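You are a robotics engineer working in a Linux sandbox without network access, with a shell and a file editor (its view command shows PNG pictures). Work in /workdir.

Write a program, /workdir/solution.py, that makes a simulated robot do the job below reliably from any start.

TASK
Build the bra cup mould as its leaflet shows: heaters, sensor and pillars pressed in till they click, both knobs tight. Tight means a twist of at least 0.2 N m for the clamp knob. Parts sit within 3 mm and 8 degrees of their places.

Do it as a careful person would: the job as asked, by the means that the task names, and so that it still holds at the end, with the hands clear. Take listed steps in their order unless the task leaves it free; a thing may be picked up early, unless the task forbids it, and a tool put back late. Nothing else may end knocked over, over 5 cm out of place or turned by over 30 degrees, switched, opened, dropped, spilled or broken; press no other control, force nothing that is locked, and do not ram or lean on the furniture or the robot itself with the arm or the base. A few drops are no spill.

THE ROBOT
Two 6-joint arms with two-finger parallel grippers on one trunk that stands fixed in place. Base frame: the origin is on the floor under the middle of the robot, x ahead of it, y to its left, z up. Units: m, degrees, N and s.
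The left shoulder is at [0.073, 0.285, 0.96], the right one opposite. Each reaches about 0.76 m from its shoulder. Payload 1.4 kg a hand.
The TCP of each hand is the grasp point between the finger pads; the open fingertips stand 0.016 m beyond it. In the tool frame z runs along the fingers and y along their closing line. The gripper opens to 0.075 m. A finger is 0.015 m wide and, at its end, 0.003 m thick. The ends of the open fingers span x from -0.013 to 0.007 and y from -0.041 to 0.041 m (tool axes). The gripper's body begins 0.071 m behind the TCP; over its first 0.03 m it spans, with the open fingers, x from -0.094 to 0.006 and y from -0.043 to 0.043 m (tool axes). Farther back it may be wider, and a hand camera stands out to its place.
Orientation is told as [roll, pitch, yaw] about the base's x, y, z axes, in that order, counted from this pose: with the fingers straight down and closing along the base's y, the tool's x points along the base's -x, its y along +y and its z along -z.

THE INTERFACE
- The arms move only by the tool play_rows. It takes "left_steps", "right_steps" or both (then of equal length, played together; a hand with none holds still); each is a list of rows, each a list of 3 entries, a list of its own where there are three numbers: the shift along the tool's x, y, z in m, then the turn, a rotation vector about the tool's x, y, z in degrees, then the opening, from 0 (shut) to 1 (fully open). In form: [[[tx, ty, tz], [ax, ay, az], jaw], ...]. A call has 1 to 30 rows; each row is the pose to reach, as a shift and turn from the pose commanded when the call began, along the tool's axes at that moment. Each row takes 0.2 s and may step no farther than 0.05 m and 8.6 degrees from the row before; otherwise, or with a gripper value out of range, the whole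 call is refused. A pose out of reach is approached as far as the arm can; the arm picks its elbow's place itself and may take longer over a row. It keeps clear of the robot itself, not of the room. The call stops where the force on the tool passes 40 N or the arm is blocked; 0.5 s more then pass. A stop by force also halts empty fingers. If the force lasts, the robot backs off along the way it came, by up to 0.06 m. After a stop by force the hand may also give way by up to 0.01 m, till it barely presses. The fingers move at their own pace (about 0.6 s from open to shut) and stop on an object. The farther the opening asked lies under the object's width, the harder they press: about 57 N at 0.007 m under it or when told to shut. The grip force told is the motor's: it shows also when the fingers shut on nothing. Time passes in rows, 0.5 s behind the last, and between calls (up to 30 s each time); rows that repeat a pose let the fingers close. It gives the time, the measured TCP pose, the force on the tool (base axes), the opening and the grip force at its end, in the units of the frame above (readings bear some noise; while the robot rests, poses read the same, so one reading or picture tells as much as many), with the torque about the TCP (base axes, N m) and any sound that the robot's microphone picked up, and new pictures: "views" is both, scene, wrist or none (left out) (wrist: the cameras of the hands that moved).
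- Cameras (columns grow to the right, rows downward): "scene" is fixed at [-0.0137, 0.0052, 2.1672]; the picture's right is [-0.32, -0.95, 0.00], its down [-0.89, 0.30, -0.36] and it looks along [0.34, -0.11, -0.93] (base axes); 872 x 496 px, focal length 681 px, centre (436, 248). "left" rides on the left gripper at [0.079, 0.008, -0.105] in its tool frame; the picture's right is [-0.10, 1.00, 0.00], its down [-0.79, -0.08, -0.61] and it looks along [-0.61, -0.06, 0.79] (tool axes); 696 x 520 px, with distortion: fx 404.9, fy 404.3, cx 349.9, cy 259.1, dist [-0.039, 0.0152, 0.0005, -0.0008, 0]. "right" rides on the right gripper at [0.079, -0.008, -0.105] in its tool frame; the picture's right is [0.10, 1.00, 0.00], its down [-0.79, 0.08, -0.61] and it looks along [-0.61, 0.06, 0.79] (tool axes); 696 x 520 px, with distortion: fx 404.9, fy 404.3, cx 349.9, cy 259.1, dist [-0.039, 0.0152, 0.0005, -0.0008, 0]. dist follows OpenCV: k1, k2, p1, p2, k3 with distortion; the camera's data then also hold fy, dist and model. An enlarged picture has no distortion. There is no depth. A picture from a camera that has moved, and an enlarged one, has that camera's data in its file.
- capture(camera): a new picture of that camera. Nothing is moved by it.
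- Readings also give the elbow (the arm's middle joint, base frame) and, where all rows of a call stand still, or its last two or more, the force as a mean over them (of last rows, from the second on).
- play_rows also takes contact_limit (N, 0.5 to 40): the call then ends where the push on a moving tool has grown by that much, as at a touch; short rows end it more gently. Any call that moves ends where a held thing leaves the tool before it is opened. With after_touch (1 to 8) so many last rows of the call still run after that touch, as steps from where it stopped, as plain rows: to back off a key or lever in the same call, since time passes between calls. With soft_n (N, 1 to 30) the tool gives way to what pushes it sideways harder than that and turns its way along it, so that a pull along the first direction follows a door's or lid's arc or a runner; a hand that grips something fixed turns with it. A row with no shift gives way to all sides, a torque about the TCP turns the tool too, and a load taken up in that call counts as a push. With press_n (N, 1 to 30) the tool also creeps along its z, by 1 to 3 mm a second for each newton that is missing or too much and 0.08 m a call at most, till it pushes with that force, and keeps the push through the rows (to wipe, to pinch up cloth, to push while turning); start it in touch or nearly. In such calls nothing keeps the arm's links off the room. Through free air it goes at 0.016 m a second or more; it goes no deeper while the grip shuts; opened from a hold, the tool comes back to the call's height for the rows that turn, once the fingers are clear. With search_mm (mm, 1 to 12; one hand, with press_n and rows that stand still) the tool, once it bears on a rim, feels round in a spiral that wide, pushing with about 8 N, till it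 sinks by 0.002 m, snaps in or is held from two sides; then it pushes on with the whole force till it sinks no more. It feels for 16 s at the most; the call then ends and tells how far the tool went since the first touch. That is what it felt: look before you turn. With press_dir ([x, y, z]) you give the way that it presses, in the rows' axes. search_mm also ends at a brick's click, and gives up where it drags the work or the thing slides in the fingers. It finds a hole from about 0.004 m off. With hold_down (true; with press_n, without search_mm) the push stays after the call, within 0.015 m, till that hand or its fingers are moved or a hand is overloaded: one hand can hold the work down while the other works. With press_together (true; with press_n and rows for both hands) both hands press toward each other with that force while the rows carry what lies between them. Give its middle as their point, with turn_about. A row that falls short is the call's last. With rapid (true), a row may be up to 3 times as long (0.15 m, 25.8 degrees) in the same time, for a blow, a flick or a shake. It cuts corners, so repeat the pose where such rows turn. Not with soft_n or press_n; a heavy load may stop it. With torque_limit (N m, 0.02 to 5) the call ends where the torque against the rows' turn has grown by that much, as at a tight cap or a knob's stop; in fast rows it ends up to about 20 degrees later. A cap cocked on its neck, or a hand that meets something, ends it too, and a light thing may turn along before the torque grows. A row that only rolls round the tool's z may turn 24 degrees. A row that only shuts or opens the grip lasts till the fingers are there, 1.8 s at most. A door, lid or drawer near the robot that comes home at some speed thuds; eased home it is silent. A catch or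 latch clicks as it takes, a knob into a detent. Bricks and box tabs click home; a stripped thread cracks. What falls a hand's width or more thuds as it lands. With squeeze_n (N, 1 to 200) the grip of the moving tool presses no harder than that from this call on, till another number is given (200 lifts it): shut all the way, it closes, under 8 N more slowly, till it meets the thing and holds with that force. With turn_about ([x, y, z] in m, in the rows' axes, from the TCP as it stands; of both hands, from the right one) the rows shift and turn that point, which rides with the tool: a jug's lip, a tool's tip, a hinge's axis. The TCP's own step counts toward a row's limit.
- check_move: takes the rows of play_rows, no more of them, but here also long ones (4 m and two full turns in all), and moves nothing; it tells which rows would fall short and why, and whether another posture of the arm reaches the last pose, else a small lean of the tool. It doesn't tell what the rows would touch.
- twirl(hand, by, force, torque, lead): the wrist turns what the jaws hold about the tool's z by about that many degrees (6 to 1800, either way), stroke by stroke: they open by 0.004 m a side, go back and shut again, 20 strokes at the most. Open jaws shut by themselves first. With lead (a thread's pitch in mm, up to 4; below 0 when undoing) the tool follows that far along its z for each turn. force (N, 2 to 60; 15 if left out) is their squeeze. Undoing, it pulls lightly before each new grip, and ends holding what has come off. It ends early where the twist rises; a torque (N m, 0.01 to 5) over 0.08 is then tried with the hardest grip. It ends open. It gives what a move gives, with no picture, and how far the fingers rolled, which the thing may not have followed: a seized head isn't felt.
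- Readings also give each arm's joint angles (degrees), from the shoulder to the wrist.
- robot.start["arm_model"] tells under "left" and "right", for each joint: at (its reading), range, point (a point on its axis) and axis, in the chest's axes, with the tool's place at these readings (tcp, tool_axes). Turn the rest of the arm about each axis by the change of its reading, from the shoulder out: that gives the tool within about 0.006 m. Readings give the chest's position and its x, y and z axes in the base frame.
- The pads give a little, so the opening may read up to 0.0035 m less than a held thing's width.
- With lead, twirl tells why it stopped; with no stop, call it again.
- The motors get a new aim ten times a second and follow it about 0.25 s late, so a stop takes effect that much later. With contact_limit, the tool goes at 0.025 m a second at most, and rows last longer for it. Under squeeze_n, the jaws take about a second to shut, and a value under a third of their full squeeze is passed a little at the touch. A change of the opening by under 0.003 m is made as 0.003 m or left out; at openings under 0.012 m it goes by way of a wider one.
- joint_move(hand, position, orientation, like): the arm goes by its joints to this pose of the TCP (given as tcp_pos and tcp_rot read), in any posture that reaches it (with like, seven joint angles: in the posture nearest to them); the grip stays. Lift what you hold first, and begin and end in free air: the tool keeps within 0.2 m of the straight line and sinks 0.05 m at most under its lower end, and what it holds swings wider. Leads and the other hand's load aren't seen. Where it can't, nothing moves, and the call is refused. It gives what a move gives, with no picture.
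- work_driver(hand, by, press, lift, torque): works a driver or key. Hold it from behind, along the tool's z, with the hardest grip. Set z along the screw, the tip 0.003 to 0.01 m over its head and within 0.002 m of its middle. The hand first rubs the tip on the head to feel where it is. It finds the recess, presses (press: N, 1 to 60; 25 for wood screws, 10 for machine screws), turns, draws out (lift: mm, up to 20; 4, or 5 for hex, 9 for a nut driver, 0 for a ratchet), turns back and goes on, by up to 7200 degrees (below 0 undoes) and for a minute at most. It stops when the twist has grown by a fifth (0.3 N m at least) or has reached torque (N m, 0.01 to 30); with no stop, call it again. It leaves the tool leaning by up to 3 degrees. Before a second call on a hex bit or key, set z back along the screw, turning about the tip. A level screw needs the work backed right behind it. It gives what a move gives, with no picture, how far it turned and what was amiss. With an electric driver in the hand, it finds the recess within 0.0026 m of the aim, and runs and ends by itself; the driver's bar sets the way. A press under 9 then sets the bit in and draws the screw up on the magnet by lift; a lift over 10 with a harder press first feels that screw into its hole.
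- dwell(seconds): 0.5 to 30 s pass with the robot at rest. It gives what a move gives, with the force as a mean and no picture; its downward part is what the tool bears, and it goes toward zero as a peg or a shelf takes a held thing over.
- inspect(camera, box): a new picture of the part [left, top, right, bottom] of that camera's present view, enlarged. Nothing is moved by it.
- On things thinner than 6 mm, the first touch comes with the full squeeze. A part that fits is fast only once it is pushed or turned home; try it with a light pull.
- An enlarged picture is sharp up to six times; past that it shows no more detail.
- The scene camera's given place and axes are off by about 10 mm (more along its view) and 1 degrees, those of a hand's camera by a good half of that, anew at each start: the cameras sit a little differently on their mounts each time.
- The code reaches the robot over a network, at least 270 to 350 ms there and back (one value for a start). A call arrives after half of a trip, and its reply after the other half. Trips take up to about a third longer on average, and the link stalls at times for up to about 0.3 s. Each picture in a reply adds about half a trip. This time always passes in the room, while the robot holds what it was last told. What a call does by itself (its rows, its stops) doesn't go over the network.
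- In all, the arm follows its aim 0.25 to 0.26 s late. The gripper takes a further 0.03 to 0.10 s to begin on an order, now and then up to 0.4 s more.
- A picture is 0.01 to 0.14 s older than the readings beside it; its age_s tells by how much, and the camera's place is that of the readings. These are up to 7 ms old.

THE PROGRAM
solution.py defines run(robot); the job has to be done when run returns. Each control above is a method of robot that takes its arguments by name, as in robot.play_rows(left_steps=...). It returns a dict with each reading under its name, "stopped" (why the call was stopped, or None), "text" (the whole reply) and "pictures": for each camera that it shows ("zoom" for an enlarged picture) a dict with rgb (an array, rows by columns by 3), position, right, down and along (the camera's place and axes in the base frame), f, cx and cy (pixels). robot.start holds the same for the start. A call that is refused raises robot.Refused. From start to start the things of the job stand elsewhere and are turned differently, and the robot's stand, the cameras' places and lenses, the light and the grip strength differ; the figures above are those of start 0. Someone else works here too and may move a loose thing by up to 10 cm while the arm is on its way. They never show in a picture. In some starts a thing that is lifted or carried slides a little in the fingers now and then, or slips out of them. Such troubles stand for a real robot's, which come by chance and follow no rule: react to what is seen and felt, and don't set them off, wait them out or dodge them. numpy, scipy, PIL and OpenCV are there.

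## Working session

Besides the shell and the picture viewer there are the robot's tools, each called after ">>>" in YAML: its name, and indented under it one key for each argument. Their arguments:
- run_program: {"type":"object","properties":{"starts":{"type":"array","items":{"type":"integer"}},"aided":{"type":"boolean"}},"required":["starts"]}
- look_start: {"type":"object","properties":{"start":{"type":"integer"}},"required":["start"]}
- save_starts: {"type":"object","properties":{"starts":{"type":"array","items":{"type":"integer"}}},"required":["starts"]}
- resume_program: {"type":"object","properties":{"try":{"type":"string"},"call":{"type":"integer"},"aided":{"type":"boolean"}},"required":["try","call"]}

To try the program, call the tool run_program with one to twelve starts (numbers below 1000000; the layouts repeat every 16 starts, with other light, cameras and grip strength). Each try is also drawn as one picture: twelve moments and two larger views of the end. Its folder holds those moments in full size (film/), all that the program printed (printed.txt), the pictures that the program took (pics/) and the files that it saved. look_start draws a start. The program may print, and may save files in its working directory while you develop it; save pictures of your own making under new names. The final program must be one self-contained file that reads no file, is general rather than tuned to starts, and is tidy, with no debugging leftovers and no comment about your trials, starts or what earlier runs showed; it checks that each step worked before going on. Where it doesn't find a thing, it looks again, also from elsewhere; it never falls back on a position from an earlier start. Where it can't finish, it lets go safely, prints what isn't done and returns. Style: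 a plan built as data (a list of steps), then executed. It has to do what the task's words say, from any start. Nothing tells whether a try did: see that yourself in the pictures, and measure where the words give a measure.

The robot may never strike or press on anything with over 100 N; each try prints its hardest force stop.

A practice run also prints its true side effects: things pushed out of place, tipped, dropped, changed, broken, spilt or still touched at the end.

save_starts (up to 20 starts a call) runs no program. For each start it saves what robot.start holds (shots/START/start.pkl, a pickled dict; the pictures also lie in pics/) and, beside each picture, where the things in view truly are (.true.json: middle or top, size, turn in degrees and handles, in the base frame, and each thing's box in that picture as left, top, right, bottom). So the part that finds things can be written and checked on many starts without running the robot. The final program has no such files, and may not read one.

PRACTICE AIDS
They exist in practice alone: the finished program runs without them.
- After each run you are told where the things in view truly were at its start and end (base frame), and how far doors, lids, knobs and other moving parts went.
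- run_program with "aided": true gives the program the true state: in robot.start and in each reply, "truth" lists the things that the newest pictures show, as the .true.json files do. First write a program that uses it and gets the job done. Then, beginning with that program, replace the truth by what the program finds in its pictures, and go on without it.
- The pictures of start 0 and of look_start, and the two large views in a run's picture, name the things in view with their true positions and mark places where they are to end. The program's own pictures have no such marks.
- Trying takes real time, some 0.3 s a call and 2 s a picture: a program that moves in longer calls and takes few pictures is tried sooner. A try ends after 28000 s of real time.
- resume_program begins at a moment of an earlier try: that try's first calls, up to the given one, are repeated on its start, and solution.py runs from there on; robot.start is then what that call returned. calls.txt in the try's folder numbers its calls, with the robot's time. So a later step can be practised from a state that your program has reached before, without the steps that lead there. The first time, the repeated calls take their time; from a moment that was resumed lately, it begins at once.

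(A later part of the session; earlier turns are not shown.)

```bash
cd /workdir; cat dev/src/70_planning.py dev/src/30_arm.py
```

```text
# ------------------------------------------------------------------ choosing grasps

BACK = shift(z=-0.055)
HOVER = 0.022
LEG_COST = 2.5
NO_ZONE = np.zeros((0, 4))


def zone_gaps(solids, zone):
    """How far each ball of a zone is from some solids."""
    return solids.distance(zone[:, :3]) - zone[:, 3]


def within_reach(bench, spots):
    """Which spots of the table lie near an arm, and not behind the plate or the rack."""
    walls = sum((rack.solids for rack in bench.loose(RACK)), bench.mould.solids)
    eyes = [np.r_[arm.base[:2, 3], TABLE + 0.01] for arm in bench.arms]
    return np.any([(np.linalg.norm(spots - eye, axis=1) < 0.58) & ~walls.hide(spots + 0.01 * Z, eye) for eye in eyes], 0)


def table_places(bench, thing, rest, keep_off):
    """Bare spots of the table where a thing may rest in a certain way, the roomiest first."""
    kind, spots = thing.kind, bench.spots
    others, low = bench.solids([thing]), keep_off[keep_off[:, 2] - keep_off[:, 3] < TABLE + 0.06]
    flawed = (bench.bare <= 0) & ((thing.solids.distance(spots) > 0.025) | (kind is FRAME))
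    gaps = np.min([others.distance(spots + 0.012 * Z, 0.1), others.distance(spots + 0.05 * Z, 0.1),
                   cKDTree(low[:, :2]).query(spots[:, :2])[0] - 0.005,
                   cKDTree(spots[flawed & (bench.on_table(spots, 0.02) | kind.round)]).query(spots)[0] + 0.015], 0)
    middles = spots[bench.on_table(spots, 0.033) & ~flawed & within_reach(bench, spots) & (gaps > 0.02)]
    rolls = rest[1] == 90
    headings = np.arange(0, 360 if kind.round else 180, 30 if rolls else 360 if kind.round else 10) * DEG
    poses = shift(*middles.T)[:, None] @ rot("z", headings)
    hull = np.unique(np.round(apply(rest_pose(*rest), skin(kind.shape.solids, 0.03))[:, :2], 2), axis=0)
    room = gaps[cKDTree(spots).query(apply(poses, np.c_[hull, np.zeros(len(hull))]))[1]].min(2)
    room[room <= 0.012] = 0
    while room.size and room.max() > 0.012:
        best = np.minimum(room, 0.06).mean(1).argmax()
        for T, gap in zip(poses[best], room[best]):
            may_roll_off = rolls and not bench.on_table(apply(T, np.outer([-0.1, 0.1], Y))).all()
            if gap > 0.012:
                yield Place(T @ rest_pose(*rest), cost=2 * np.exp(-gap / 0.02) + 1.5 * may_roll_off + 4 * (kind is PILLAR))
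        room[np.linalg.norm(middles - middles[best], axis=1) < 0.1 - 0.3 * kind.size] = 0


def free_places(bench, thing, keep_off=NO_ZONE, hosts=()):
    """Places where a thing may be put down for a while: on the table, or in free holes."""
    kind = thing.kind
    rests = {kind.rests[0], nearest_rest(kind, thing.pose)} if kind.small else kind.rests[:1]
    places = [place for rest in rests for place in table_places(bench, thing, rest, keep_off)]
    for host in [*bench.loose(RACK), *bench.loose(DIE_RACK), *hosts]:
        if (host.kind, kind) in SEATS:
            places += [replace(seat, cost=0.8) for seat in bench.seats(host, kind)
                       if np.all(zone_gaps(kind.shape.solids.at(seat.pose), keep_off) > 5 * MM)]
    return places


def sunk_depth(thing):
    """How far a thing has to be lifted till it is free of what it may sit in."""
    return SEATS[thing.host.kind, thing.kind][2] * MM + 2 * MM if thing.host else 0.02 * (thing.kind is DIE)


def stations(tools, depth):
    """The tool's poses at a place, drawn back from it, and lifted off it."""
    return np.array([tools, tools @ BACK, raised(tools, depth + HOVER)])


def reach_costs(arm, tools, depths, least=3 * DEG):
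    """What it costs an arm to work with its tool at these poses, whatever stands round them."""
    costs = np.full(tools.shape[:-2], np.inf)
    tilt = np.arccos(np.clip(-tools[..., 2, 2], -1, 1))
    corners = np.c_[arm.given_mount[:3, 3], (0, 0.008, 0.012), (0, -0.008, 0.012), (-0.093, 0.02, -0.051), (-0.093, -0.02, -0.051)]
    hopeful = ((tilt < 63 * DEG) & (tools[..., 2, 3] + np.min(tools[..., 2, :3] @ corners, -1) > TABLE)
               & (np.linalg.norm(tools[..., :2, 3] - arm.base[:2, 3], axis=-1) < 0.76))
    depths = np.broadcast_to(depths, costs.shape)[hopeful]
    room = arm.room(arm.solve(stations(tools[hopeful], depths))).min(0)
    flat_view = np.maximum(0, (tools[hopeful] @ arm.mount)[:, 2, 2] + 0.5)
    costs[hopeful] = np.where(room > least, np.exp(-room / (8 * DEG)) + np.where(depths > 0, 1.0, 0.3)
                              * ((tilt[hopeful] / (45 * DEG)) ** 2 + flat_view), np.inf)
    return costs


def room_costs(bench, arm, thing, grasp, tools, depth, margin=1.5 * MM):
    """What it costs to work with the tool at these poses among all that stands there."""
    costs = reach_costs(arm, tools, depth, (3 if margin else 0.5) * DEG)
    balls = hand_balls(arm, grasp.opening)
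    costs[np.min(tools[:, 2, :3] @ balls[:, :3].T - balls[:, 3], 1) + tools[:, 2, 3] < TABLE - 2.7 * MM + margin] = np.inf
    hopeful = np.flatnonzero(np.isfinite(costs))
    if len(hopeful):
        tools = tools[hopeful]
        poses = np.r_[stations(tools, depth), [tools @ shift(z=-0.025), raised(tools, depth / 2 + 0.008)]]
        gaps = clearance(arm, arm.solve(poses.reshape(-1, 4, 4)), bench.obstacles(arm, [thing]), balls).reshape(len(poses), -1).min(0)
        costs[hopeful] += np.where(gaps > margin - 0.7 * MM, 2.5 * np.exp(-np.maximum(gaps, 0) / (3.5 * MM)), np.inf)
    return costs


def makeshift_grasps(bench, thing, count=5000):
    """A few grasps, drawn by chance, that just get hold of a small thing where it is awkward to reach."""
    kind, axis, lying = thing.kind, thing.pose[:3, 2], abs(thing.pose[2, 2]) < 0.5
    heading, tilt, roll = bench.chance.uniform([-180, 0, -32], [180, 60, 32], (count, 3)).T * DEG
    tools = tool_axes(heading, tilt, roll * lying)
    along, climbs = np.abs(tools[:, :3, 1] @ axis), np.abs(tools[:, 2, :3]).T
    widths = 2 * kind.radius * np.sqrt(1 - along ** 2) + kind.length * along
    openings = np.round(widths + bench.chance.choice([9 * MM, 14 * MM], count), 3)
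    spots = np.where(along > 0.8, kind.length / 2, kind.middle) if lying else kind.length / 2 + np.sign(axis[2]) * (kind.length / 2 - 5 * MM)
    points = thing.pose[:3, 3] + np.outer(spots * np.ones(count), axis)
    bites = np.minimum((points[:, 2] - TABLE - 6 * MM * climbs[0] - (openings / 2 + 3 * MM) * climbs[1] + 2 * MM * climbs[1]) / climbs[2], 6 * MM)
    tools = shift(*points.T) @ tools @ shift(-1 * MM, 0, bites - 16 * MM)
    fees = 1 + 3 * climbs[1] + 2 * along * np.sqrt(1 - along ** 2) - 100 * bites
    grasps = []
    for arm in bench.arms:
        costs = np.where((bites > 0) & (openings < FULL_OPENING), fees + reach_costs(arm, tools, 0.0), np.inf)
        hopeful = np.flatnonzero(np.isfinite(costs))
        for k in hopeful[np.argsort(costs[hopeful] + bench.chance.uniform(0, 1, len(hopeful)))][:200]:
            grasp = Grasp(inverse(thing.pose) @ tools[k], widths[k], openings[k], fees[k] + 1, firm=False)
            if len(grasps) < 12 and np.isfinite(room_costs(bench, arm, thing, grasp, tools[k, None], 0.0)[0]):
                grasps.append(grasp)
    return grasps


@dataclass
class Leg:
    """The first carry on a thing's way to one of some goals.

    stands tell the whole way: for each taking and each putting the arm, the grasp and the place.
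    """
    thing: Thing
    goals: list
    stands: list
    spin: np.ndarray
    cost: float

    def __post_init__(self):
        self.arm, self.grasp, self.place = self.stands[1]
        self.last = len(self.stands) == 2

    def zones(self):
        """For each stand, balls that fill the room which the hand and the thing need there."""
        for number, (arm, grasp, place) in enumerate(self.stands):
            balls = hand_balls(arm, grasp.opening)
            load = skin(self.thing.kind.shape.solids.at(place.pose)) if number else np.zeros((0, 3))
            yield np.vstack([np.c_[apply(T, balls[:, :3]), balls[:, 3]] for T in stations(place.tool(grasp), place.depth)]
                            + [np.c_[load, np.zeros(len(load))]])


def plan_leg(bench, thing, goals, stops=(), makeshifts=()):
    """The first leg of the cheapest way that takes a thing to one of the goals, perhaps by way of stops."""
    kind, grasps = thing.kind, [*thing.kind.grasps, *makeshifts]
    places = [Place(thing.pose, sunk_depth(thing)), *goals, *stops]
    poses, depths, fees = (np.array([getattr(place, name) for place in places]) for name in ("pose", "depth", "cost"))
    tools = poses[:, None, None] @ (kind.spins @ np.array([grasp.pose for grasp in grasps])[:, None])
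    ways = list(itertools.product(bench.arms, grasps))
    costs = np.array([np.concatenate([reach_costs(arm, *place) for arm in bench.arms]) for place in zip(tools, depths)])
    costs[np.ix_((np.abs(poses[:, 2, 2] - poses[0, 2, 2]) > 0.5) | (depths > 0), [not grasp.firm for _, grasp in ways])] = np.inf
    turns = np.linalg.norm(tools[..., :3, :3] - tools[:1, :, :1, :3, :3], axis=(3, 4))
    costs += np.tile(2 * turns * np.array([[not grasp.firm] for grasp in grasps]), (1, 2, 1))
    whims = np.random.default_rng(bench.setbacks).uniform(0, min(0.4 * bench.setbacks, 1.5), len(ways))
    way_fees = LEG_COST + np.array([grasp.cost for _, grasp in ways]) + whims
    is_goal = np.array([False] + [True] * len(goals) + [False] * len(stops))
    checked = set()
    for _ in range(600):
        best, ahead = costs.min(2), np.where(is_goal, 0.0, np.inf)
        for _ in range(4):
            arrival = best + (ahead + fees)[:, None]
            departure = best + arrival[1:].min(0) + way_fees
            ahead = np.where(is_goal, 0.0, departure.min(1))
        if not np.isfinite(ahead[0]):
            return None
        chain, at = [], 0
        while not is_goal[at] and len(chain) < 8:
            way = departure[at].argmin()
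            chain += [(at, way), (at := 1 + arrival[1:, way].argmin(), way)]
        if checked.issuperset(chain):
            log("plan", kind.name, round(ahead[0], 1), len(checked), " ".join(f"{at}{ways[w][0].side[0]}{w % len(grasps)}:{best[at, w]:.1f}" for at, w in chain))  # dev
            spins = [kind.spins[costs[link].argmin()] for link in chain]
            stands = [(*ways[way], places[at].spun(spin)) for (at, way), spin in zip(chain, spins)]
            return Leg(thing, goals, stands, spins[0], ahead[0])
        for at, way in set(chain) - checked:
            costs[at, way] = room_costs(bench, ways[way][0], thing, ways[way][1], tools[at, way % len(grasps)], depths[at])
            checked.add((at, way))
    return None


def cheapest(legs):
    return min(filter(None, legs), key=lambda leg: leg.cost, default=None)


def plan_carry(bench, things, goals):
    """The first leg that takes one of the things toward a goal: straight there, unless that is awkward."""
    leg = cheapest(plan_leg(bench, thing, goals) for thing in things if goals)
    if goals and (leg is None or leg.cost > 2 * LEG_COST + 1.5):
        hosts = [bench.mould] if goals[0].host is bench.mould and things[0].kind in SNAPS else []
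        stops = {thing: free_places(bench, thing, hosts=hosts) for thing in things}
        leg = cheapest(plan_leg(bench, thing, goals, stops[thing]) for thing in things)
        if leg is None:
            leg = cheapest(plan_leg(bench, thing, goals, stops[thing], makeshift_grasps(bench, thing))
                           for thing in things if thing.kind.small and not thing.host)
    return leg
# ------------------------------------------------------------------ the arms

SHOULDER, UPPER_ARM, FOREARM, WRIST, HAND_LENGTH, HAND_OFFSET = 0.02, 0.264, 0.2522, 0.074, 0.1663, 0.044
ELBOW_BEND = 13.76 * DEG
JOINT_RANGE = np.array([[-146, -86.8, 4, -86.8, -86.8, -116.8], [171, 116.8, 174, 86.8, 86.8, 116.8]]) * DEG
STIFFNESS = np.array([80.0, 80.0, 80.0, 10.0, 10.0, 10.0])
FRICTION = np.array([0.24, 0.85, 0.6, 0.4, 0.46, 0.42]) * DEG
AIM_NOISE = 0.35 * DEG
GEAR_GIVE = np.array([0.05, 0.07, 0.03, 0.4, 0.2, 0.0]) * DEG
GEAR_PLAY = np.array([0.2, 0.0, 0.0, 0.08, 0.07, 0.07]) * DEG
PLAY_TORQUE = np.array([0.2, 0.2, 0.2, 0.04, 0.04, 0.04])
LINK_MASSES = np.array([1.24, 0.85, 0.46, 0.35, 0.55])
# How far off may be: the base's place and turn, the joint zeros, the camera's place and turn.
ERROR_SIZES = np.repeat([20 * MM, 1.5 * DEG, 3 * DEG, 3 * DEG, 7 * MM, 0.4 * DEG], 3)
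FULL_OPENING = 0.075
FOLDED = np.array([0, -40, 100, 76, 0, 0]) * DEG


def link_frames(q):
    """Frames at the shoulder, the elbow, the two wrist joints and the TCP, in the arm's base."""
    q = np.moveaxis(q, -1, 0)
    shoulder = rot("z", q[0]) @ shift(SHOULDER) @ rot("y", q[1])
    elbow = shoulder @ shift(z=UPPER_ARM) @ rot("y", q[2] - ELBOW_BEND)
    pitch = elbow @ shift(z=FOREARM) @ rot("y", q[3] + ELBOW_BEND)
    yaw = pitch @ shift(z=WRIST) @ rot("x", q[4])
    return shoulder, elbow, pitch, yaw, yaw @ rot("z", q[5]) @ shift(HAND_OFFSET, 0, HAND_LENGTH)


def forward(q):
    return link_frames(q)[-1]


def backward(T):
    """Joint angles for TCP poses in the arm's base; not a number where out of reach."""
    wrist = (T @ shift(-HAND_OFFSET, 0, -HAND_LENGTH))[..., :3, 3]
    heading = np.arctan2(wrist[..., 1], wrist[..., 0])
    turned = rot("z", -heading) @ T
    pitch = np.arctan2(turned[..., 0, 2], turned[..., 2, 2]) % (2 * np.pi)
    yaw = -np.arcsin(np.clip(turned[..., 1, 2], -1, 1))
    rolled = rot("x", -yaw) @ rot("y", -pitch) @ turned
    out = np.hypot(wrist[..., 0], wrist[..., 1]) - SHOULDER - WRIST * np.sin(pitch)
    up = wrist[..., 2] - WRIST * np.cos(pitch)
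    cosine = (out ** 2 + up ** 2 - UPPER_ARM ** 2 - FOREARM ** 2) / (2 * UPPER_ARM * FOREARM)
    bend = np.arccos(np.where(np.abs(cosine) < 1, cosine, np.nan))
    lift = np.arctan2(out, up) - np.arctan2(FOREARM * np.sin(bend), UPPER_ARM + FOREARM * np.cos(bend))
    return np.stack([heading, lift, bend + ELBOW_BEND, pitch - lift - bend - ELBOW_BEND, yaw,
                     np.arctan2(rolled[..., 1, 0], rolled[..., 0, 0])], -1)


def joint_axes(q):
    """A point on each joint's axis, the axes, and the TCP pose."""
    shoulder, elbow, pitch, yaw, tcp = link_frames(q)
    points = np.array([np.zeros(3)] + [T[:3, 3] for T in (shoulder, elbow, pitch, yaw, yaw)])
    return points, np.array([Z, shoulder[:3, 1], elbow[:3, 1], pitch[:3, 1], yaw[:3, 0], yaw[:3, 2]]), tcp


def jacobian(q):
    points, axes, tcp = joint_axes(q)
    return np.c_[np.cross(axes, tcp[:3, 3] - points), axes].T


def holding_torque(q):
    """The torques with which the motors bear the arm's own weight."""
    p, axes, tcp = joint_axes(q)
    centres = np.array([(p[1] + p[2]) / 2, 0.45 * p[2] + 0.55 * p[3], 0.2 * p[3] + 0.8 * p[4], p[4],
                        p[4] + tcp[:3, :3] @ [0.005, 0, 0.085]])
    arms = np.cross(centres[None] - p[:, None], 9.81 * Z) * LINK_MASSES[:, None]
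    return np.triu(np.einsum("jmk,jk->jm", arms, axes), -1).sum(1)


def gear_slip(q, command):
    """How far the links trail what the motors read."""
    torque = STIFFNESS * (command - q) + holding_torque(q)
    return GEAR_GIVE * torque + GEAR_PLAY * np.tanh(torque / PLAY_TORQUE)


class Arm:
    """One arm: its calibrated kinematics, and moves that allow for its friction and softness.

    Joint angles are those of the links; only `motors` and `command` are as the motors read them.
    """

    def __init__(self, robot, side):
        self.robot, self.side = robot, side
        self.sign = 1 if side == "right" else -1
        self.mirror = np.array([self.sign, 1, 1, 1, self.sign, self.sign])
        self.limits = np.sort(JOINT_RANGE * self.mirror, 0)
        self.given_base = shift(0.06, -0.3 * self.sign, 0.96)
        self.errors, self.views = np.zeros(18), []
        self.read(robot.start)
        self.given_mount = inverse(self.given_base @ forward(self.motors)) @ given_place(robot.start["pictures"][side])
        self.command = self.motors.copy()
        self.opening = FULL_OPENING
        self.lags = np.array([-FRICTION, FRICTION])
        self.rising = np.ones(6, bool)
        self.rest, self.table_tone = FOLDED, np.zeros(3)
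        self.held = self.grasp = self.seized = self.origin = None
        self.loaded = self.lost = False
        self.heard = ""

    def read(self, reply):
        angles = np.delete(reply[self.side + "_joint angles"], 2) - np.array([0, 0, 0, 0, 90, 0])
        axes = Rotation.from_euler("xyz", reply[self.side + "_tcp_rot"], degrees=True).as_matrix()
        tcp = pose(reply[self.side + "_tcp_pos"], axes) @ rot("y", np.pi)
        self.motors = np.nanmean([angles * DEG * self.mirror, backward(inverse(self.given_base) @ tcp)], 0)
        self.width = reply[self.side + "_width"]
        self.reply = reply

    def call(self, control, **arguments):
        try:
            self.read(getattr(self.robot, control)(**arguments))
        except self.robot.Refused as refusal:
            raise Trouble(f"the {self.side} arm refused a move: {refusal}") from refusal
        self.heard += str(self.reply.get("heard") or "")
        return self.reply

    @property
    def base(self):
        return moved(self.given_base, self.errors[:6])

    @property
    def joints(self):
        return self.motors + self.errors[6:12] - gear_slip(self.motors, self.command)

    @property
    def tool(self):
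        return self.base @ forward(self.joints)

    @property
    def mount(self):
        return moved(self.given_mount, self.errors[12:])

    def solve(self, T):
        return backward(inverse(self.base) @ T)

    def room(self, q):
        """The least angle left to a joint's limit; below zero where out of reach."""
        motors = q - self.errors[6:12]
        room = np.minimum(motors - self.limits[0], self.limits[1] - motors)
        room[..., 2] = np.minimum(room[..., 2], np.minimum(q[..., 2], motors[..., 2]) - ELBOW_BEND - 12 * DEG)
        return np.nan_to_num(room.min(-1), nan=-1.0)

    def calibrate(self, place):
        """Refit the arm's errors, given where its camera truly is now."""
        self.views.append((self.motors - gear_slip(self.motors, self.command), place))
        joints, places = map(np.array, zip(*self.views))

        def misfit(sizes):
            errors = sizes * ERROR_SIZES
            camera = moved(self.given_base, errors[:6]) @ forward(joints + errors[6:12]) @ moved(self.given_mount, errors[12:])
            off = difference(camera @ shift(z=0.2), places @ shift(z=0.2))
            return np.r_[(off / np.repeat([0.5 * MM, 0.12 * DEG], 3)).ravel(), sizes]

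        self.errors = least_squares(misfit, self.errors / ERROR_SIZES, loss="soft_l1", f_scale=2.0).x * ERROR_SIZES

    def resync(self):
        """Make the commanded pose known again, by an absolute move to where the arm is."""
        T = self.given_base @ forward(self.motors)
        angles = Rotation.from_matrix((T @ rot("y", np.pi))[:3, :3]).as_euler("xyz", degrees=True)
        command = self.motors.copy()
        with contextlib.suppress(Trouble):
            self.call("joint_move", hand=self.side, position=T[:3, 3].tolist(), orientation=angles.tolist())
            self.command, self.lost = command, False

    def send(self, commands, **options):
        """Play motor commands as rows, split where they are too long."""
        steps, last = [], self.command
        for command in np.clip(commands, self.limits[0] + 0.3 * DEG, self.limits[1] - 0.3 * DEG):
            command[2] = max(command[2], ELBOW_BEND + 4 * DEG)
            for count in range(1, 80):
                part = np.linspace(last, command, count + 1)
                poses = forward(part)
                twists = difference(poses[1:], poses[:-1])
                if (np.linalg.norm(twists.reshape(-1, 2, 3), axis=2) < [0.045, 8 * DEG]).all():
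                    break
            steps += list(part[1:])
            last = command
        while steps:
            twists = difference(inverse(forward(self.command)) @ forward(np.array(steps[:30])), np.eye(4))
            rows = [[t[:3].tolist(), (t[3:] / DEG).tolist(), self.opening / FULL_OPENING]
                    for t in itertools.takewhile(lambda t: np.linalg.norm(t[3:]) < 160 * DEG, twists)]
            self.call("play_rows", **{self.side + "_steps": rows}, **options)
            self.command, steps = steps[len(rows) - 1], steps[len(rows):]
            if self.reply["stopped"] or "short by" in self.reply["text"]:
                self.command, self.lost = self.motors.copy(), True
                raise Trouble(f"the {self.side} arm was stopped: {self.reply['stopped'] or 'out of reach'}")

    def burden(self, q):
        """The wrench with which the tool bears what it carries."""
        if not self.loaded:
            return np.zeros(6)
        weight = 9.81 * self.held.kind.mass * Z
        lever = forward(q)[:3, :3] @ (inverse(self.grasp.pose) @ shift(z=self.held.kind.middle))[:3, 3]
        return np.r_[weight, np.cross(lever, weight)]

    def follow(self, path, wrench=np.zeros(6), learn=True, opening=None, **options):
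        """Lead the links along joint angles, pushing with a wrench (or one for each point), once the fingers have an opening.

        Each motor that has to move is told to go farther by the lag that its friction causes. In free
        air the lag is learnt from where the arm comes to rest.
        """
        last, commands = self.joints, []
        if opening is not None:
            self.opening, commands = opening, [self.command]
        idle = np.abs(path - last).max(0) < 0.17 * DEG
        for q, push in zip(path, np.broadcast_to(wrench, (len(path), 6))):
            self.rising = np.where(np.abs(q - last) > 0.15 * DEG, q > last, self.rising)
            last = np.where(np.abs(q - last) > 0.15 * DEG, q, last)
            lag = np.where(idle, self.lags.mean(0), np.where(self.rising, self.lags[1], self.lags[0]))
            lag = lag + jacobian(q).T @ (push + self.burden(q)) / STIFFNESS
            commands.append(q - self.errors[6:12] + gear_slip(q, q + lag) + lag)
        self.send(np.array(commands), **options)
        if learn:
            miss = np.clip(path[-1] - self.joints, -2 * DEG, 2 * DEG)
            miss = 0.5 * miss - 0.35 * np.clip(miss, -AIM_NOISE, AIM_NOISE)
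            self.lags += miss * np.where([~self.rising, self.rising], 1.0, 0.7)
            middle = np.clip(self.lags.mean(0), -4 * DEG, 4 * DEG)
            half = np.clip((self.lags[1] - self.lags[0]) / 2, 0.5 * FRICTION, 1.6 * FRICTION)
            self.lags = np.array([middle - half, middle + half])

    def reach(self, poses):
        path = self.solve(poses)
        if self.room(path).min() < -0.5 * DEG:
            raise Trouble(f"the {self.side} arm does not reach")
        return path

    def line(self, T, step=0.015, **options):
        """Move the tool straight to a pose."""
        twist = difference(T, self.tool)
        count = int(max(np.linalg.norm(twist[:3]) / step, np.linalg.norm(twist[3:]) / (5 * DEG))) + 1
        self.follow(self.reach(between(self.tool, T, count)), **options)

    def push(self, poses, forces, way=-Z, **options):
        """Lead the tool through poses where it may touch things, with a force at each; tell whether nothing stopped it."""
        path = self.reach(np.array(poses))
        try:
            self.follow(path, np.outer(np.broadcast_to(forces, len(path)), np.r_[way, 0, 0, 0]), learn=False, **options)
        except Trouble:
            return False
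        return True

    def relax(self):
        """Stop pushing, and bear no load."""
        self.loaded = False
        calm = self.motors + self.lags.mean(0)
        with contextlib.suppress(Trouble):
            self.send(np.linspace(self.command, calm, 2 + int(np.abs(calm - self.command).max() / (3 * DEG)))[1:])

    def miss(self, T):
        """How far the fingers are from a pose."""
        twist = difference(T, self.tool)
        return np.linalg.norm(twist[:3]) + 0.02 * np.linalg.norm(twist[3:])

    def settle(self, T, tolerance=1.5 * MM, tries=3):
        for _ in range(tries):
            if self.miss(T) < tolerance:
                break
            self.line(T)

    def grip(self, opening, **options):
        self.opening = float(np.clip(opening, 0, FULL_OPENING))
        self.send(np.array([self.command]), **options)
        return self.width

    def look(self):
        return Picture.of(self.robot.capture(camera=self.side)["pictures"][self.side], self.tool @ self.mount, self.table_tone)

    def zoom(self, corners):
        """An enlarged picture of a part of what the camera sees."""
        data = self.robot.inspect(camera=self.side, box=[float(v) for v in corners])["pictures"]["zoom"]
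        given = self.given_base @ forward(self.motors) @ self.given_mount
        return Picture.of(data, self.tool @ self.mount @ inverse(given) @ given_place(data), self.table_tone)
```

```bash
cd /workdir; sed -n 95,328p dev/src/20_picture.py; cat dev/devtail.py dev/exp20.py dev/det4.py dev/world.py dev/ed.py
```

```text
            if len(corners):
                cv2.fillConvexPoly(self.clear, cv2.convexHull(self.project(corners).astype(np.int32)), 0)
        return self

    @cached_property
    def open_view(self):
        """Where a small thing shows whole."""
        return cv2.erode(self.clear, disc(24))

    @cached_property
    def blue_things(self):
        """This picture with nothing in it but the shadows of its blue things, with the gaps in a coil closed."""
        excess = self.tone[..., 2] - self.tone[..., 0]
        blue = cv2.morphologyEx(np.clip((excess - np.median(excess) - 0.25) / 0.3, 0, 1), cv2.MORPH_CLOSE, disc(9))
        grey = cv2.pyrDown(220 - 150 * blue).astype(np.uint8)
        return Picture(np.dstack([grey] * 3), self.f / 2, self.centre / 2, self.place).cover(self.screen)

    @property
    @lru_cache(maxsize=3)
    def edge_ways(self):
        """For eight directions, how plainly an edge runs that way, from 0 to 100."""
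        across, down = (cv2.Sobel(self.tone, -1, *order) / 8 for order in ((1, 0), (0, 1)))
        xx, xy, yy = (cv2.transform(a * b, np.full((1, 3), 1 / 3)) for a, b in ((across, across), (across, down), (down, down)))
        strength = 100 * np.clip(np.sqrt(xx + yy) / (3 * EDGE), 0, 1)
        ways = np.float32([(np.cos(k * np.pi / 8), np.sin(k * np.pi / 8)) for k in range(8)])
        return [(strength * cv2.pow((s * s * xx - 2 * s * c * xy + c * c * yy) / (xx + yy + 1e-9), 8)).astype(np.uint8) for c, s in ways]


@lru_cache(maxsize=4)
def edge_maps(picture, slack):
    """For eight directions, how much more plainly than others an edge runs that way within some pixels."""
    maps = np.array([sum(cv2.dilate(way, disc(r)) for r in (slack // 2, slack)) // 2 for way in picture.edge_ways])
    return (maps.view(np.int8) - (maps.sum(0, np.int16) // 16).astype(np.int8)) * picture.clear.view(np.int8)


def disc(radius):
    return cv2.getStructuringElement(cv2.MORPH_ELLIPSE, (2 * radius + 1, 2 * radius + 1))


@dataclass
class Shape:
    """A body: solids that fill it and the lines that show in pictures.

    rings are (x, y, z, radius, sign, bevel) about the z axis, with sign 1 where they are darker inside.
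    cones are (x, y, z0, radius0, z1, radius1) and show by their flanks. lines are pairs of points.
    Of a shadow only the outer edge shows.
    """
    solids: Solids
    rings: list = field(default_factory=list)
    cones: list = field(default_factory=list)
    lines: list = field(default_factory=list)
    shadow: bool = False

    def plus(self, other, at):
        """This shape with another one standing at a point."""
        x, y, z = at
        return Shape(self.solids + other.solids.at(shift(*at)),
                     self.rings + [np.add(ring, (x, y, z, 0, 0, 0)) for ring in other.rings],
                     self.cones + [np.add(cone, (x, y, z, 0, z, 0)) for cone in other.cones],
                     self.lines + [np.add(line, at) for line in other.lines])

    def outline(self, T, eye, spacing):
        """Points, tangents and contrast signs of the lines at pose T, hidden ones too."""
        eye = apply(inverse(T), eye[None])[0]
        parts = []

        def add_line(a, b):
            count = min(max(int(np.linalg.norm(b - a) / spacing), 2), 40)
            along = (np.arange(count)[:, None] + 0.5) / count
            parts.append((a + (b - a) * along, np.tile(unit(b - a), (count, 1)), np.zeros(count)))

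        for x, y, z, radius, sign, bevel in self.rings:
            count = min(max(int(2 * np.pi * radius / spacing), 12), 96)
            angle = np.arange(count)[:, None] * 2 * np.pi / count
            out = np.cos(angle) * X + np.sin(angle) * Y
            if self.shadow:
                out = out[(out @ (eye - [x, y, z]) > radius) != ((eye[2] > z) == (z > self.solids.poses[0, 2, 3]))]
            aside = np.abs(out @ (eye - [x, y, z]) - radius)[:, None]
            share = aside / (aside + abs(eye[2] - z) + 1e-9)
            parts.append(([x, y, z] + (radius - share * abs(bevel)) * out - (1 - share) * bevel * Z, np.cross(Z, out),
                          np.full(len(out), sign * np.sign(eye[2] - z))))
        for x, y, z0, r0, z1, r1 in self.cones:
            cosine = (r0 + (eye[2] - z0) * (r1 - r0) / (z1 - z0)) / max(np.hypot(eye[0] - x, eye[1] - y), 1e-6)
            if abs(cosine) < 0.9:
                for sense in (-1, 1):
                    angle = np.arctan2(eye[1] - y, eye[0] - x) + sense * np.arccos(cosine)
                    out = np.array([np.cos(angle), np.sin(angle), 0])
                    add_line([x, y, z0] + r0 * out, [x, y, z1] + r1 * out)
        for a, b in self.lines:
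            add_line(np.array(a, float), np.array(b, float))
        points, tangents, signs = (np.concatenate(column) for column in zip(*parts))
        return apply(T, points), tangents @ T[:3, :3].T, signs

    def trace(self, picture, T, others=None):
        """The visible outline at pose T: world points, pixels, normals and signs."""
        points, tangents, signs = self.outline(T, picture.eye, 3 * picture.pixel_size(T[:3, 3]))
        pixels = picture.project(points)
        run = picture.project(points + 0.1 * MM * tangents) - pixels
        normals = unit(run)[:, ::-1] * [-1, 1]
        seen = picture.sees(pixels) & (np.hypot(*run.T) * ((points - picture.eye) @ picture.place[:3, 2]) > 0.032 * MM * picture.f)
        seen[seen] = ~self.solids.at(T).hide(points[seen], picture.eye)
        seen[seen] = ~(picture.screen + (others or Solids())).hide(points[seen], picture.eye, -0.9 * MM)
        return points[seen], pixels[seen], normals[seen], signs[seen]


@dataclass
class Fit:
    """A fitted pose, the share of the visible outline that lies on edges, and its size.

    colour is the share of a part's painted patch that shows its colour, where enough of that is in view.
    """
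    pose: np.ndarray
    support: float
    count: int
    colour: float = np.nan

    @property
    def merit(self):
        return self.support ** 2 * self.count ** 0.25


def freedom(shifts, turns, axes=np.eye(3)):
    """Twists by which a pose may be expected to be off, along and about these axes."""
    twists = np.zeros((6, 6))
    twists[:3, :3], twists[3:, 3:] = axes * np.multiply(shifts, MM), axes * np.multiply(turns, DEG)
    return twists


def fit_outline(pictures, shape, start, twists, reach, others=None, play=0.0):
    """Move a shape along the twists till its outline lies on the pictures' edges; each picture may be off by its play."""
    slides = np.eye(6 + 2 * len(pictures))[6:].reshape(len(pictures), 2, -1)
    twists = np.pad(twists, ((0, 0), (0, 2 * len(pictures))))
    amounts, T, found = np.zeros(twists.shape[1]), start, Fit(start, 0.0, 0)
    for share in (1.0, 0.6, 0.3, 0.1, 0.0):
        rows, gaps, strengths, widths, bearings = [], [], [], [], []
        for picture, slide, slack in zip(pictures, slides, np.broadcast_to(play, len(pictures))):
            points, pixels, normals, signs = shape.trace(picture, T, others)
            if len(points) < 4:
                continue
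            pixel = picture.pixel_size(T[:3, 3])
            width, slide = max(2.0, share * reach / pixel), slide * slack / pixel
            gap, strength = picture.edges(pixels + slide @ amounts, normals, signs, width)
            local = (points - picture.eye) @ picture.place[:3, :3]
            pull = np.c_[normals, -np.sum(normals * local[:, :2], 1) / local[:, 2]] * picture.f / local[:, 2:]
            pull = pull @ picture.place[:3, :3].T
            rows.append(np.c_[pull, np.cross(points - T[:3, 3], pull)] @ twists + normals @ slide)
            gaps.append(gap), strengths.append(strength), widths.append(np.full(len(gap), width))
            bearings.append(np.arctan2(normals[:, 1], normals[:, 0]) % np.pi // (np.pi / 6))
        if not rows:
            return found
        rows, gaps, strengths, widths, bearings = map(np.concatenate, (rows, gaps, strengths, widths, bearings))
        trust = np.clip(strengths / (3 * EDGE), 0, 1) ** 2
        step = np.zeros_like(amounts)
        for tightness in (1.0, 0.5, 0.3, 0.3):
            weight = trust / (1 + ((gaps - rows @ step) / (tightness * widths)) ** 2) ** 2 / (0.4 * widths) ** 2
            step = np.linalg.solve(rows.T * weight @ rows + np.eye(len(step)), rows.T * weight @ gaps - amounts)
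        amounts = amounts + step
        T = moved(start, twists @ amounts)
        rarity = 1 / (np.sum(bearings[:, None] == bearings, 1) + 0.15 * len(gaps))
        found = Fit(T, np.average((strengths > 0.6 * EDGE) & (np.abs(gaps - rows @ step) < 1.0), weights=rarity), len(gaps))
    return found


def outline_scores(picture, shape, poses, offsets, slack):
    """How well a shape's outline meets the picture's edges, for each pose and each shift of it."""
    pixel = picture.pixel_size(poses[0][:3, 3])
    maps = edge_maps(picture, int(np.clip(round(slack / pixel), 1, 10)))
    (rows, columns), axes = picture.clear.shape, picture.place[:3, :3]
    shifts = np.float32(offsets @ axes).T[:, :, None]
    scores = []
    for T in poses:
        points, tangents, _ = shape.outline(T, picture.eye, max(4 * pixel, 2 * slack))
        run = picture.project(points + 0.1 * MM * tangents) - picture.project(points)
        directions = np.round(np.arctan2(run[:, 1], run[:, 0]) / (np.pi / 8)).astype(np.int32) % 8
        x, y, z = np.float32((points - picture.eye) @ axes).T[:, None] + shifts
        scale = float(picture.f) / np.maximum(z, 0.01)
        u = np.clip(x * scale + float(picture.centre[0] + 0.5), 0, columns - 1).astype(np.int32)
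        v = np.clip(y * scale + float(picture.centre[1] + 0.5), 0, rows - 1).astype(np.int32)
        at = v * columns + u
        scores.append(maps.take(at + directions * rows * columns).sum(1) / (picture.clear.take(at).sum(1) + 0.3 * len(points)))
    return np.array(scores) / 100


def search_outline(pictures, shape, poses, offsets, slack, count):
    """The few shifted poses at which a shape's outline best meets the pictures' edges."""
    scores = sum(outline_scores(picture, shape, poses, offsets, slack) for picture in pictures)
    return [(scores[k].max(), shift(*offsets[scores[k].argmax()]) @ poses[k]) for k in np.argsort(-scores.max(1))[:count]]


def dark_holes(picture, height):
    """Middles (as complex numbers) and diameters of the round dark spots on a level plane."""
    grey = cv2.GaussianBlur(picture.rgb.max(2), (0, 0), 0.7)
    middles, sizes = [], []
    for level in np.geomspace(14, 130, 9):
        for contour in cv2.findContours((grey < level).astype(np.uint8), cv2.RETR_LIST, cv2.CHAIN_APPROX_NONE)[0]:
            if not 10 <= len(contour) <= 500 or cv2.contourArea(contour, True) > 0:
                continue
            rim = (picture.on_level(contour[:, 0].astype(float), height)[:, :2] / MM).astype(np.float32)
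            (x, y), (short, long), _ = cv2.fitEllipse(rim)
            if 3 < short and long < min(40, 1.5 * short) and cv2.contourArea(rim) > 0.72 * short * long:
                middle = complex(x, y) * MM
                size = (short + long) / 2 * MM + picture.pixel_size(np.array([x * MM, y * MM, height]))
                twins = [k for k, m in enumerate(middles) if abs(m - middle) < 3 * MM]
                if twins:
                    middles[twins[0]], sizes[twins[0]] = middle, size
                else:
                    middles.append(middle), sizes.append(size)
    return np.array(middles), np.array(sizes)


def match_holes(picture, pattern, height, slack, near=None):
    """Find a pattern of (x, y, radius) holes: the pose, and the pixels of the matched holes."""
    seen, sizes = dark_holes(picture, height)
    if len(seen) < 4:
        return None, {}
    model = pattern[:, 0] + 1j * pattern[:, 1]
    alike = np.abs(np.log(sizes[:, None] / 2 / pattern[:, 2])) < 0.35
    spot, hole = np.nonzero(alike)
    a, b = np.triu_indices(len(spot), 1)
    a, b = a[hole[a] != hole[b]], b[hole[a] != hole[b]]
    turn = (seen[spot[a]] - seen[spot[b]]) / (model[hole[a]] - model[hole[b]])
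    origin = seen[spot[a]] - turn * model[hole[a]]
    keep = np.abs(np.abs(turn) - 1) < slack
    if near is not None:
        keep &= (np.abs(origin - complex(*near[:2, 3])) < 0.09) & (np.abs(turn - complex(*near[:2, 0])) < 0.35)
    if not keep.any():
        return None, {}
    turn, origin = turn[keep], origin[keep]
    gaps = np.abs((turn[:, None] * model + origin[:, None])[:, None] - seen[:, None]) + ~alike
    tolerance = 2 * MM + 0.05 * slack
    best = (np.maximum(0, 1 - (gaps.min(1) / tolerance) ** 2).sum(1) + 0.2 * turn.real).argmax()
    pixels = picture.project(np.c_[seen.real, seen.imag, np.full(len(seen), height)])
    matched = {k: pixels[gap.argmin()] for k, gap in enumerate(gaps[best].T) if gap.min() < tolerance}
    return shift(origin[best].real, origin[best].imag, height) @ rot("z", np.angle(turn[best])), matched
# ---- development aids (never in the final program)
import pickle, os, time, sys, traceback
np.set_printoptions(precision=2, suppress=True, linewidth=200)
def watchdog(seconds):
    import threading, signal
    def bark():
        time.sleep(seconds); print('WATCHDOG', flush=True); os.kill(os.getpid(), signal.SIGINT); time.sleep(10); os._exit(3)
    threading.Thread(target=bark, daemon=True).start()
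class Tap:
    """counts and logs calls"""
    def __init__(s, robot, n=0):
        s.robot, s.n, s.start, s.Refused = robot, n, robot.start, robot.Refused
        s.truth = robot.start.get('truth'); s.f = open('log.txt', 'a'); s.t0=time.time()
    def __getattr__(s, name):
        def call(**k):
            r = getattr(s.robot, name)(**k); s.n += 1
            if r.get('truth'): s.truth = r['truth']
            if r.get('truth') and r.get('pictures'):
                with open('truth.pkl', 'ab') as f: pickle.dump((s.n, r['truth']), f)
            h = k.get('hand') or ('left' if 'left_steps' in k else 'right')
            if 'time' in r:
                extra = ' | '.join(l for l in r['text'].split('\n') if not l.startswith(('left_', 'right_', 'chest', 'time', 'stops so far', 'truth')) and 'joints allow a turn' not in l)[:400]
                s.f.write(f"   #{s.n} t{r['time']} {name} {h[0]} n{len(k.get(h+'_steps',[]))} p{r[h+'_tcp_pos']} F{r[h+'_wrist_force']} w{r[h+'_width']} g{r[h+'_grasp_force']} {extra}\n")
            else: s.f.write(f"   #{s.n} {name} {k}\n")
            s.f.flush()
            return r
        return call
def log(*a):
    with open('log.txt', 'a') as f: print(*a, file=f)
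def mm(twist): return (np.asarray(twist) / np.repeat([MM, DEG], 3)).round(1)
class _P(pickle.Pickler):
    def persistent_id(s, o):
        if isinstance(o, Tap): return 'robot'
        if isinstance(o, type) and globals().get(o.__name__) is o and o.__module__==__name__: return 'g:' + o.__name__
        if type(o).__name__ == 'Kind': return 'g:' + next(k for k, v in globals().items() if v is o)
def dump(obj, name):
    with open(name, 'wb') as f: _P(f).dump(obj)
def undump(name, robot=None):
    class U(pickle.Unpickler):
        def persistent_load(s, i): return robot if i == 'robot' else globals()[i[2:]]
    return U(open(name, 'rb')).load()
def checkpoint(bench, tap):
    dump(bench, f'cp{tap.n}.pkl'); log('CHECKPOINT', tap.n)
def keep(picture, name):
    dump((cv2.imencode('.jpg', picture.rgb, [1, 96])[1], picture.f, picture.centre, picture.place, picture.screen, picture.table_tone), name + '.pic')
def unkeep(name):
    j, f, c, place, screen, *tone = undump(name)
    return Picture(cv2.imdecode(j, 1), f, c, place, *tone).cover(screen)
def overlay(picture, items, name, scale=1, crop=None):
    im = cv2.resize(picture.rgb, None, fx=scale, fy=scale, interpolation=cv2.INTER_CUBIC); allp=[]
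    for shape, T in items:
        px = shape.trace(picture, T)[1]; allp.append(px)
        for u in px: cv2.circle(im, tuple(int(v) for v in ((u + 0.5) * scale - 0.5) * 8), 4, (0, 255, 0), -1, cv2.LINE_AA, 3)
    if crop:
        c=np.concatenate(allp); c=((c.min(0)+c.max(0))/2*scale).astype(int); a=np.maximum(c-crop,0); im=im[a[1]:a[1]+2*crop,a[0]:a[0]+2*crop]
    cv2.imwrite(name, im[..., ::-1])

cv2.setNumThreads(1)
def rss():
    import resource
    return resource.getrusage(resource.RUSAGE_SELF).ru_maxrss // 1024
def profiled(f):
    def g(robot):
        import cProfile, pstats
        p = cProfile.Profile(time.process_time)
        try: return p.runcall(f, robot)
        finally: pstats.Stats(p, stream=open('prof.txt', 'w')).sort_stats('cumtime').print_stats(45)
    return g

def upgrade(B):
    for a in B.arms:
        if not hasattr(a, 'rest'):
            a.rest = watching_posture(a, B.mould.middle); a.origin = None
            a.table_tone = np.median(B.table_tones[a.side], 0) if len(B.table_tones[a.side]) else np.zeros(3)
            B.table_tones[a.side] = [np.reshape(B.table_tones[a.side], (-1, 3))]
    if not hasattr(B, 'setbacks'):
        B.setbacks, B.troubled = 0, False
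        for t in B.things: t.sure = t.done or t.merit > 1.05
    return B
def light_dump(B, name):
    keep_ = B.last_pictures, B.table_tones, B.spots, B.bare
    B.last_pictures = B.table_tones = B.spots = B.bare = None
    try: dump(B, name)
    finally: B.last_pictures, B.table_tones, B.spots, B.bare = keep_
def note_aim(B, arm, place):
    B.aim = arm, place; light_dump(B, f'aim{arm.robot.n}.pkl'); del B.aim

def note_trouble(B, step, e):
    tap = B.arms[0].robot
    log('TROUBLE', tap.n, step.name, ':', e, '@', '>'.join(f.name for f in traceback.extract_tb(e.__traceback__)[1:])); dump(B, f'end{tap.n}.pkl')
    if not isinstance(e, Trouble):
        log('CRASH', traceback.format_exc())
        if STOP_ON_CRASH: print('CRASH', traceback.format_exc()[-300:]); raise SystemExit
    B.troubles = getattr(B, 'troubles', 0) + 1
    if B.troubles > MAX_TROUBLES: print('TOO MANY'); raise SystemExit
MAX_TROUBLES = 20
STOP_ON_CRASH = True
def go(B, tap, first=0, last=99, tries=15):
    for step in PLAN[first:last]:
        if step.action is fit_part and B.fitted(step.arguments[0]) >= step.arguments[1]: continue
        log('STEP', step.name, tap.n, 'cpu', round(time.process_time()), 'wall', round(time.time() - tap.t0), 'MB', rss_now(), rss())
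        try: ok = attempt(B, replace(step, tries=min(step.tries, tries)))
        except Exception:
            log('CRASH', traceback.format_exc()); print('CRASH', traceback.format_exc()[-300:]); dump(B, f'end{tap.n}.pkl'); return False
        checkpoint(B, tap)
        if not ok:
            print('FAILED', step.name); log('FAILED', step.name); return False
    print('END', tap.n, 'cpu', round(time.process_time()), 'MB', rss()); log('END', tap.n, round(time.time() - tap.t0)); return True
def run(robot):
    watchdog(7000)
    tap = Tap(robot)
    go(Bench(tap), tap)
"""offline survey on a run's stored pictures"""
import sys; sys.path[:0]=['/workdir/dev']
from world import *
def survey_pictures(run):
    L=open(f'/workdir/runs/{run}/log.txt').read().split('\n'); a=next(i for i,l in enumerate(L) if l.startswith('CHECKPOINT'))
    b=next(i for i,l in enumerate(L) if i>a and l.startswith(('survey','sift')))
    return int(L[a].split()[1]),[(int(l.split()[0][1:]),l.split("'")[3]) for l in L[a:b] if ' capture ' in l]
for run in sys.argv[1:]:
    n,ps=survey_pictures(run); B=load(run,n); s=int(run.split('start')[1]); pics=[]; t0=time.time()
    for k,side in ps:
        arm=B.arms[side=='left']; p=P(run,k); p.table_tone=arm.table_tone; pics.append(p)
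        shown=B.sight(p,p.eye,p.place[:3,:3]); B.note_table(p,arm,(shown>0)&~B.solids().hide(B.spots+.01*Z,p.eye))
    W=B.mould.pose@inverse(flat(LAY[s%16]['plate'],PLATE_TOP)); truth=[Thing(k,W@T) for k,T in LAY[s%16]['things']]
    out=f'{run} {len(pics)}p bare {np.mean(B.bare>0):.2f}:'
    for kind in (RACK, FRAME, DIE, DIE_RACK, SPRING, KNOB, SENSOR, HEATER):
        for p in pics: B.detect(p,kind)
        tr=[t for t in truth if t.kind is kind]; found=sorted(B.loose(kind),key=lambda t:-t.merit); hit=0
        out+=f' {kind.name[:5]}'
        for t in found:
            d=min([np.linalg.norm(t.middle-u.middle) for u in tr],default=9); hit+=d<.012
            out+=f' {t.merit:.1f}'+('' if d<.012 else f'G' if d>.03 else f'?{d*1000:.0f}')
            if d>=.03: B.things.remove(t)
            t.sure=True
        out+=' MISS'*(len(tr)-hit)
        if kind is RACK and found: B.things+=[Thing(PILLAR,q.pose,host=found[0],sure=True) for q in B.seats(found[0],PILLAR)]
    print(out,f'{time.time()-t0:.0f}s',rss(),'MB',flush=True)
"""offline benches from true layouts"""
import sys; sys.path[:0]=['/workdir/dev']
from off import *
import copy
LAY=undump('/workdir/tmp/layouts.pkl')
def bench_of(s,lay=None):
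    L=lay or LAY[s%16]; B=load('046_start6')
    for a in B.arms:
        a.errors=a.errors*0; a.rest=watching_posture(a,L['plate'][:3,3]); a.motors=a.rest.copy(); a.command=a.rest.copy(); a.held=None; a.lost=False; a.width=a.opening=FULL_OPENING
    B.mould=Thing(PLATE,flat(L['plate'],PLATE_TOP),sure=True,done=True); B.things=[B.mould]; B.table=B.mould.pose
    B.leaflet=LEAFLET.solids.at(L['leaflet']); B.front=(inverse(flat(B.table,TABLE))@L['leaflet'])[0,3]-LEAFLET_SETBACK
    for k,T in L['things']:
        t=Thing(k,T,2.0,sure=True); B.things.append(t)
        if k is RACK: B.things+=[Thing(PILLAR,p.pose,2.0,t,sure=True) for p in B.seats(t,PILLAR)]
    B.left_end=.5; B.rack_home=B.loose(RACK)[0].pose
    for t in B.loose(FRAME)+B.loose(DIE): B.left_end=max(B.left_end,apply(inverse(B.table),skin(t.solids))[:,1].max())
    spots=np.stack(grid(np.arange(0.1,1.1,0.015),np.arange(-1.0,0.7,0.015),[TABLE]),1)
    B.spots=spots[B.on_table(spots,-0.03)&(B.leaflet.distance(spots)>0.005)]
    B.bare=np.where(B.on_table(B.spots)&(B.solids().distance(B.spots+.012*Z)>.004),1.,-1.)
    B.chance=np.random.default_rng(s)
    return B
if __name__=='__main__':
    from top import top
    sheet([(s,top(bench_of(int(s)),k=330)[:,30:-20]) for s in sys.argv[1:]],4)
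import glob
def path(k): return glob.glob(f'/workdir/dev/src/{k}*.py')[0]
def sub(k,a,b):
    f=path(k) if k[0].isdigit() else k; s=open(f).read(); assert s.count(a)>=1,(f,a); open(f,'w').write(s.replace(a,b))
def cut(k,a,b,new):
    """replace from the start of a up to (not including) b; b=None is the end"""
    f=path(k) if k[0].isdigit() else k; s=open(f).read(); i=s.index(a); j=s.index(b,i+1) if b else len(s); open(f,'w').write(s[:i]+new+s[j:])
```

```bash
cd /workdir; grep -h "^TROUBLE" runs/048_*/log.txt | sed 's/TROUBLE [0-9]* //; s/fit \([a-z]*\) [0-9] of [0-9]/fit \1/' | sed 's/@.*//' | sort | uniq -c | sort -rn | head -40; for r in runs/048_*; do echo $r $(grep -c "^TROUBLE" $r/log.txt) $(grep "^END" $r/log.txt); done; cat dev/off.py | head -40
```

```text
     12 fit heater : the fingers missed the heater 
     11 fit heater : the heater does not find its seat 
      9 fit spring : no grasp takes a spring to its place 
      8 fit knob : the fingers have lost the knob 
      7 fetch the parts that lie out of the way : the fingers missed the knob 
      7 fetch the parts that lie out of the way : no grasp takes a spring to its place 
      6 fit pillar : the pillar is not home 
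      6 fit heater : the heater is not where it was 
      3 fit spring : the spring is not where it was 
      2 fit knob : the knob is not where it was 
      1 fit spring : the rack can not be shifted out of the way 
      1 fit heater : the left arm was stopped: stopped in row 1 (left hand): the arm was blocked; the commanded pose is now the measured one 
      1 fit heater : the left arm was stopped: out of reach 
      1 fit heater : the heater is not in its seat 
      1 fit heater : the heater is not home 
      1 fit heater : the heater can not be brought to its place as it is held 
      1 fit die : the left arm was stopped: stopped in row 6 (left hand): the held thing left the tool; the commanded pose is now the measured one 
      1 fit die : the die is not where it was 
      1 fetch the parts that lie out of the way : the rack can not be shifted out of the way 
      1 fetch the parts that lie out of the way : the knob is not where it was 
runs/048_start16 2 END 791 5041
runs/048_start17 3 END 804 4942
runs/048_start18 6 END 936 5798
runs/048_start20 0 END 862 5412
runs/048_start21 3 END 749 4664
runs/048_start25 21
runs/048_start27 3 END 859 5151
runs/048_start28 3 END 833 4952
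runs/048_start30 21
runs/048_start31 19
import sys,glob; sys.path[:0]=['/workdir','/workdir/dev']
import solution; from pic import *
solution.log=lambda *a:None
def load(run,n=None):
    fs=sorted(glob.glob(f'/workdir/runs/{run}/cp*.pkl'),key=lambda f:int(f.split('/cp')[-1][:-4]))
    return upgrade(undump(f'/workdir/runs/{run}/'+(f'cp{n}.pkl' if isinstance(n,int) else n) if n else fs[-1]))
def sides(run): return {int(l.split()[0][1:]):l.split("'")[3] for l in open(f'/workdir/runs/{run}/log.txt') if ' capture ' in l}
def P(run,n): return unkeep(f'/workdir/runs/{run}/p{n}.pic')
def marked(p,items,others=None):
    im=p.rgb.copy()
    for shape,T in items:
        pts,px,n,sg=shape.trace(p,T,others)
        if len(px)<2: continue
        gap,st=p.edges(px,n,sg,2.0)
        for v,g,s in zip(px,gap,st): cv2.circle(im,tuple(int(x) for x in v*8),9,(0,255,0) if abs(g)<1 and s>0.6*EDGE else (255,0,255),-1,cv2.LINE_AA,3)
    return im
```

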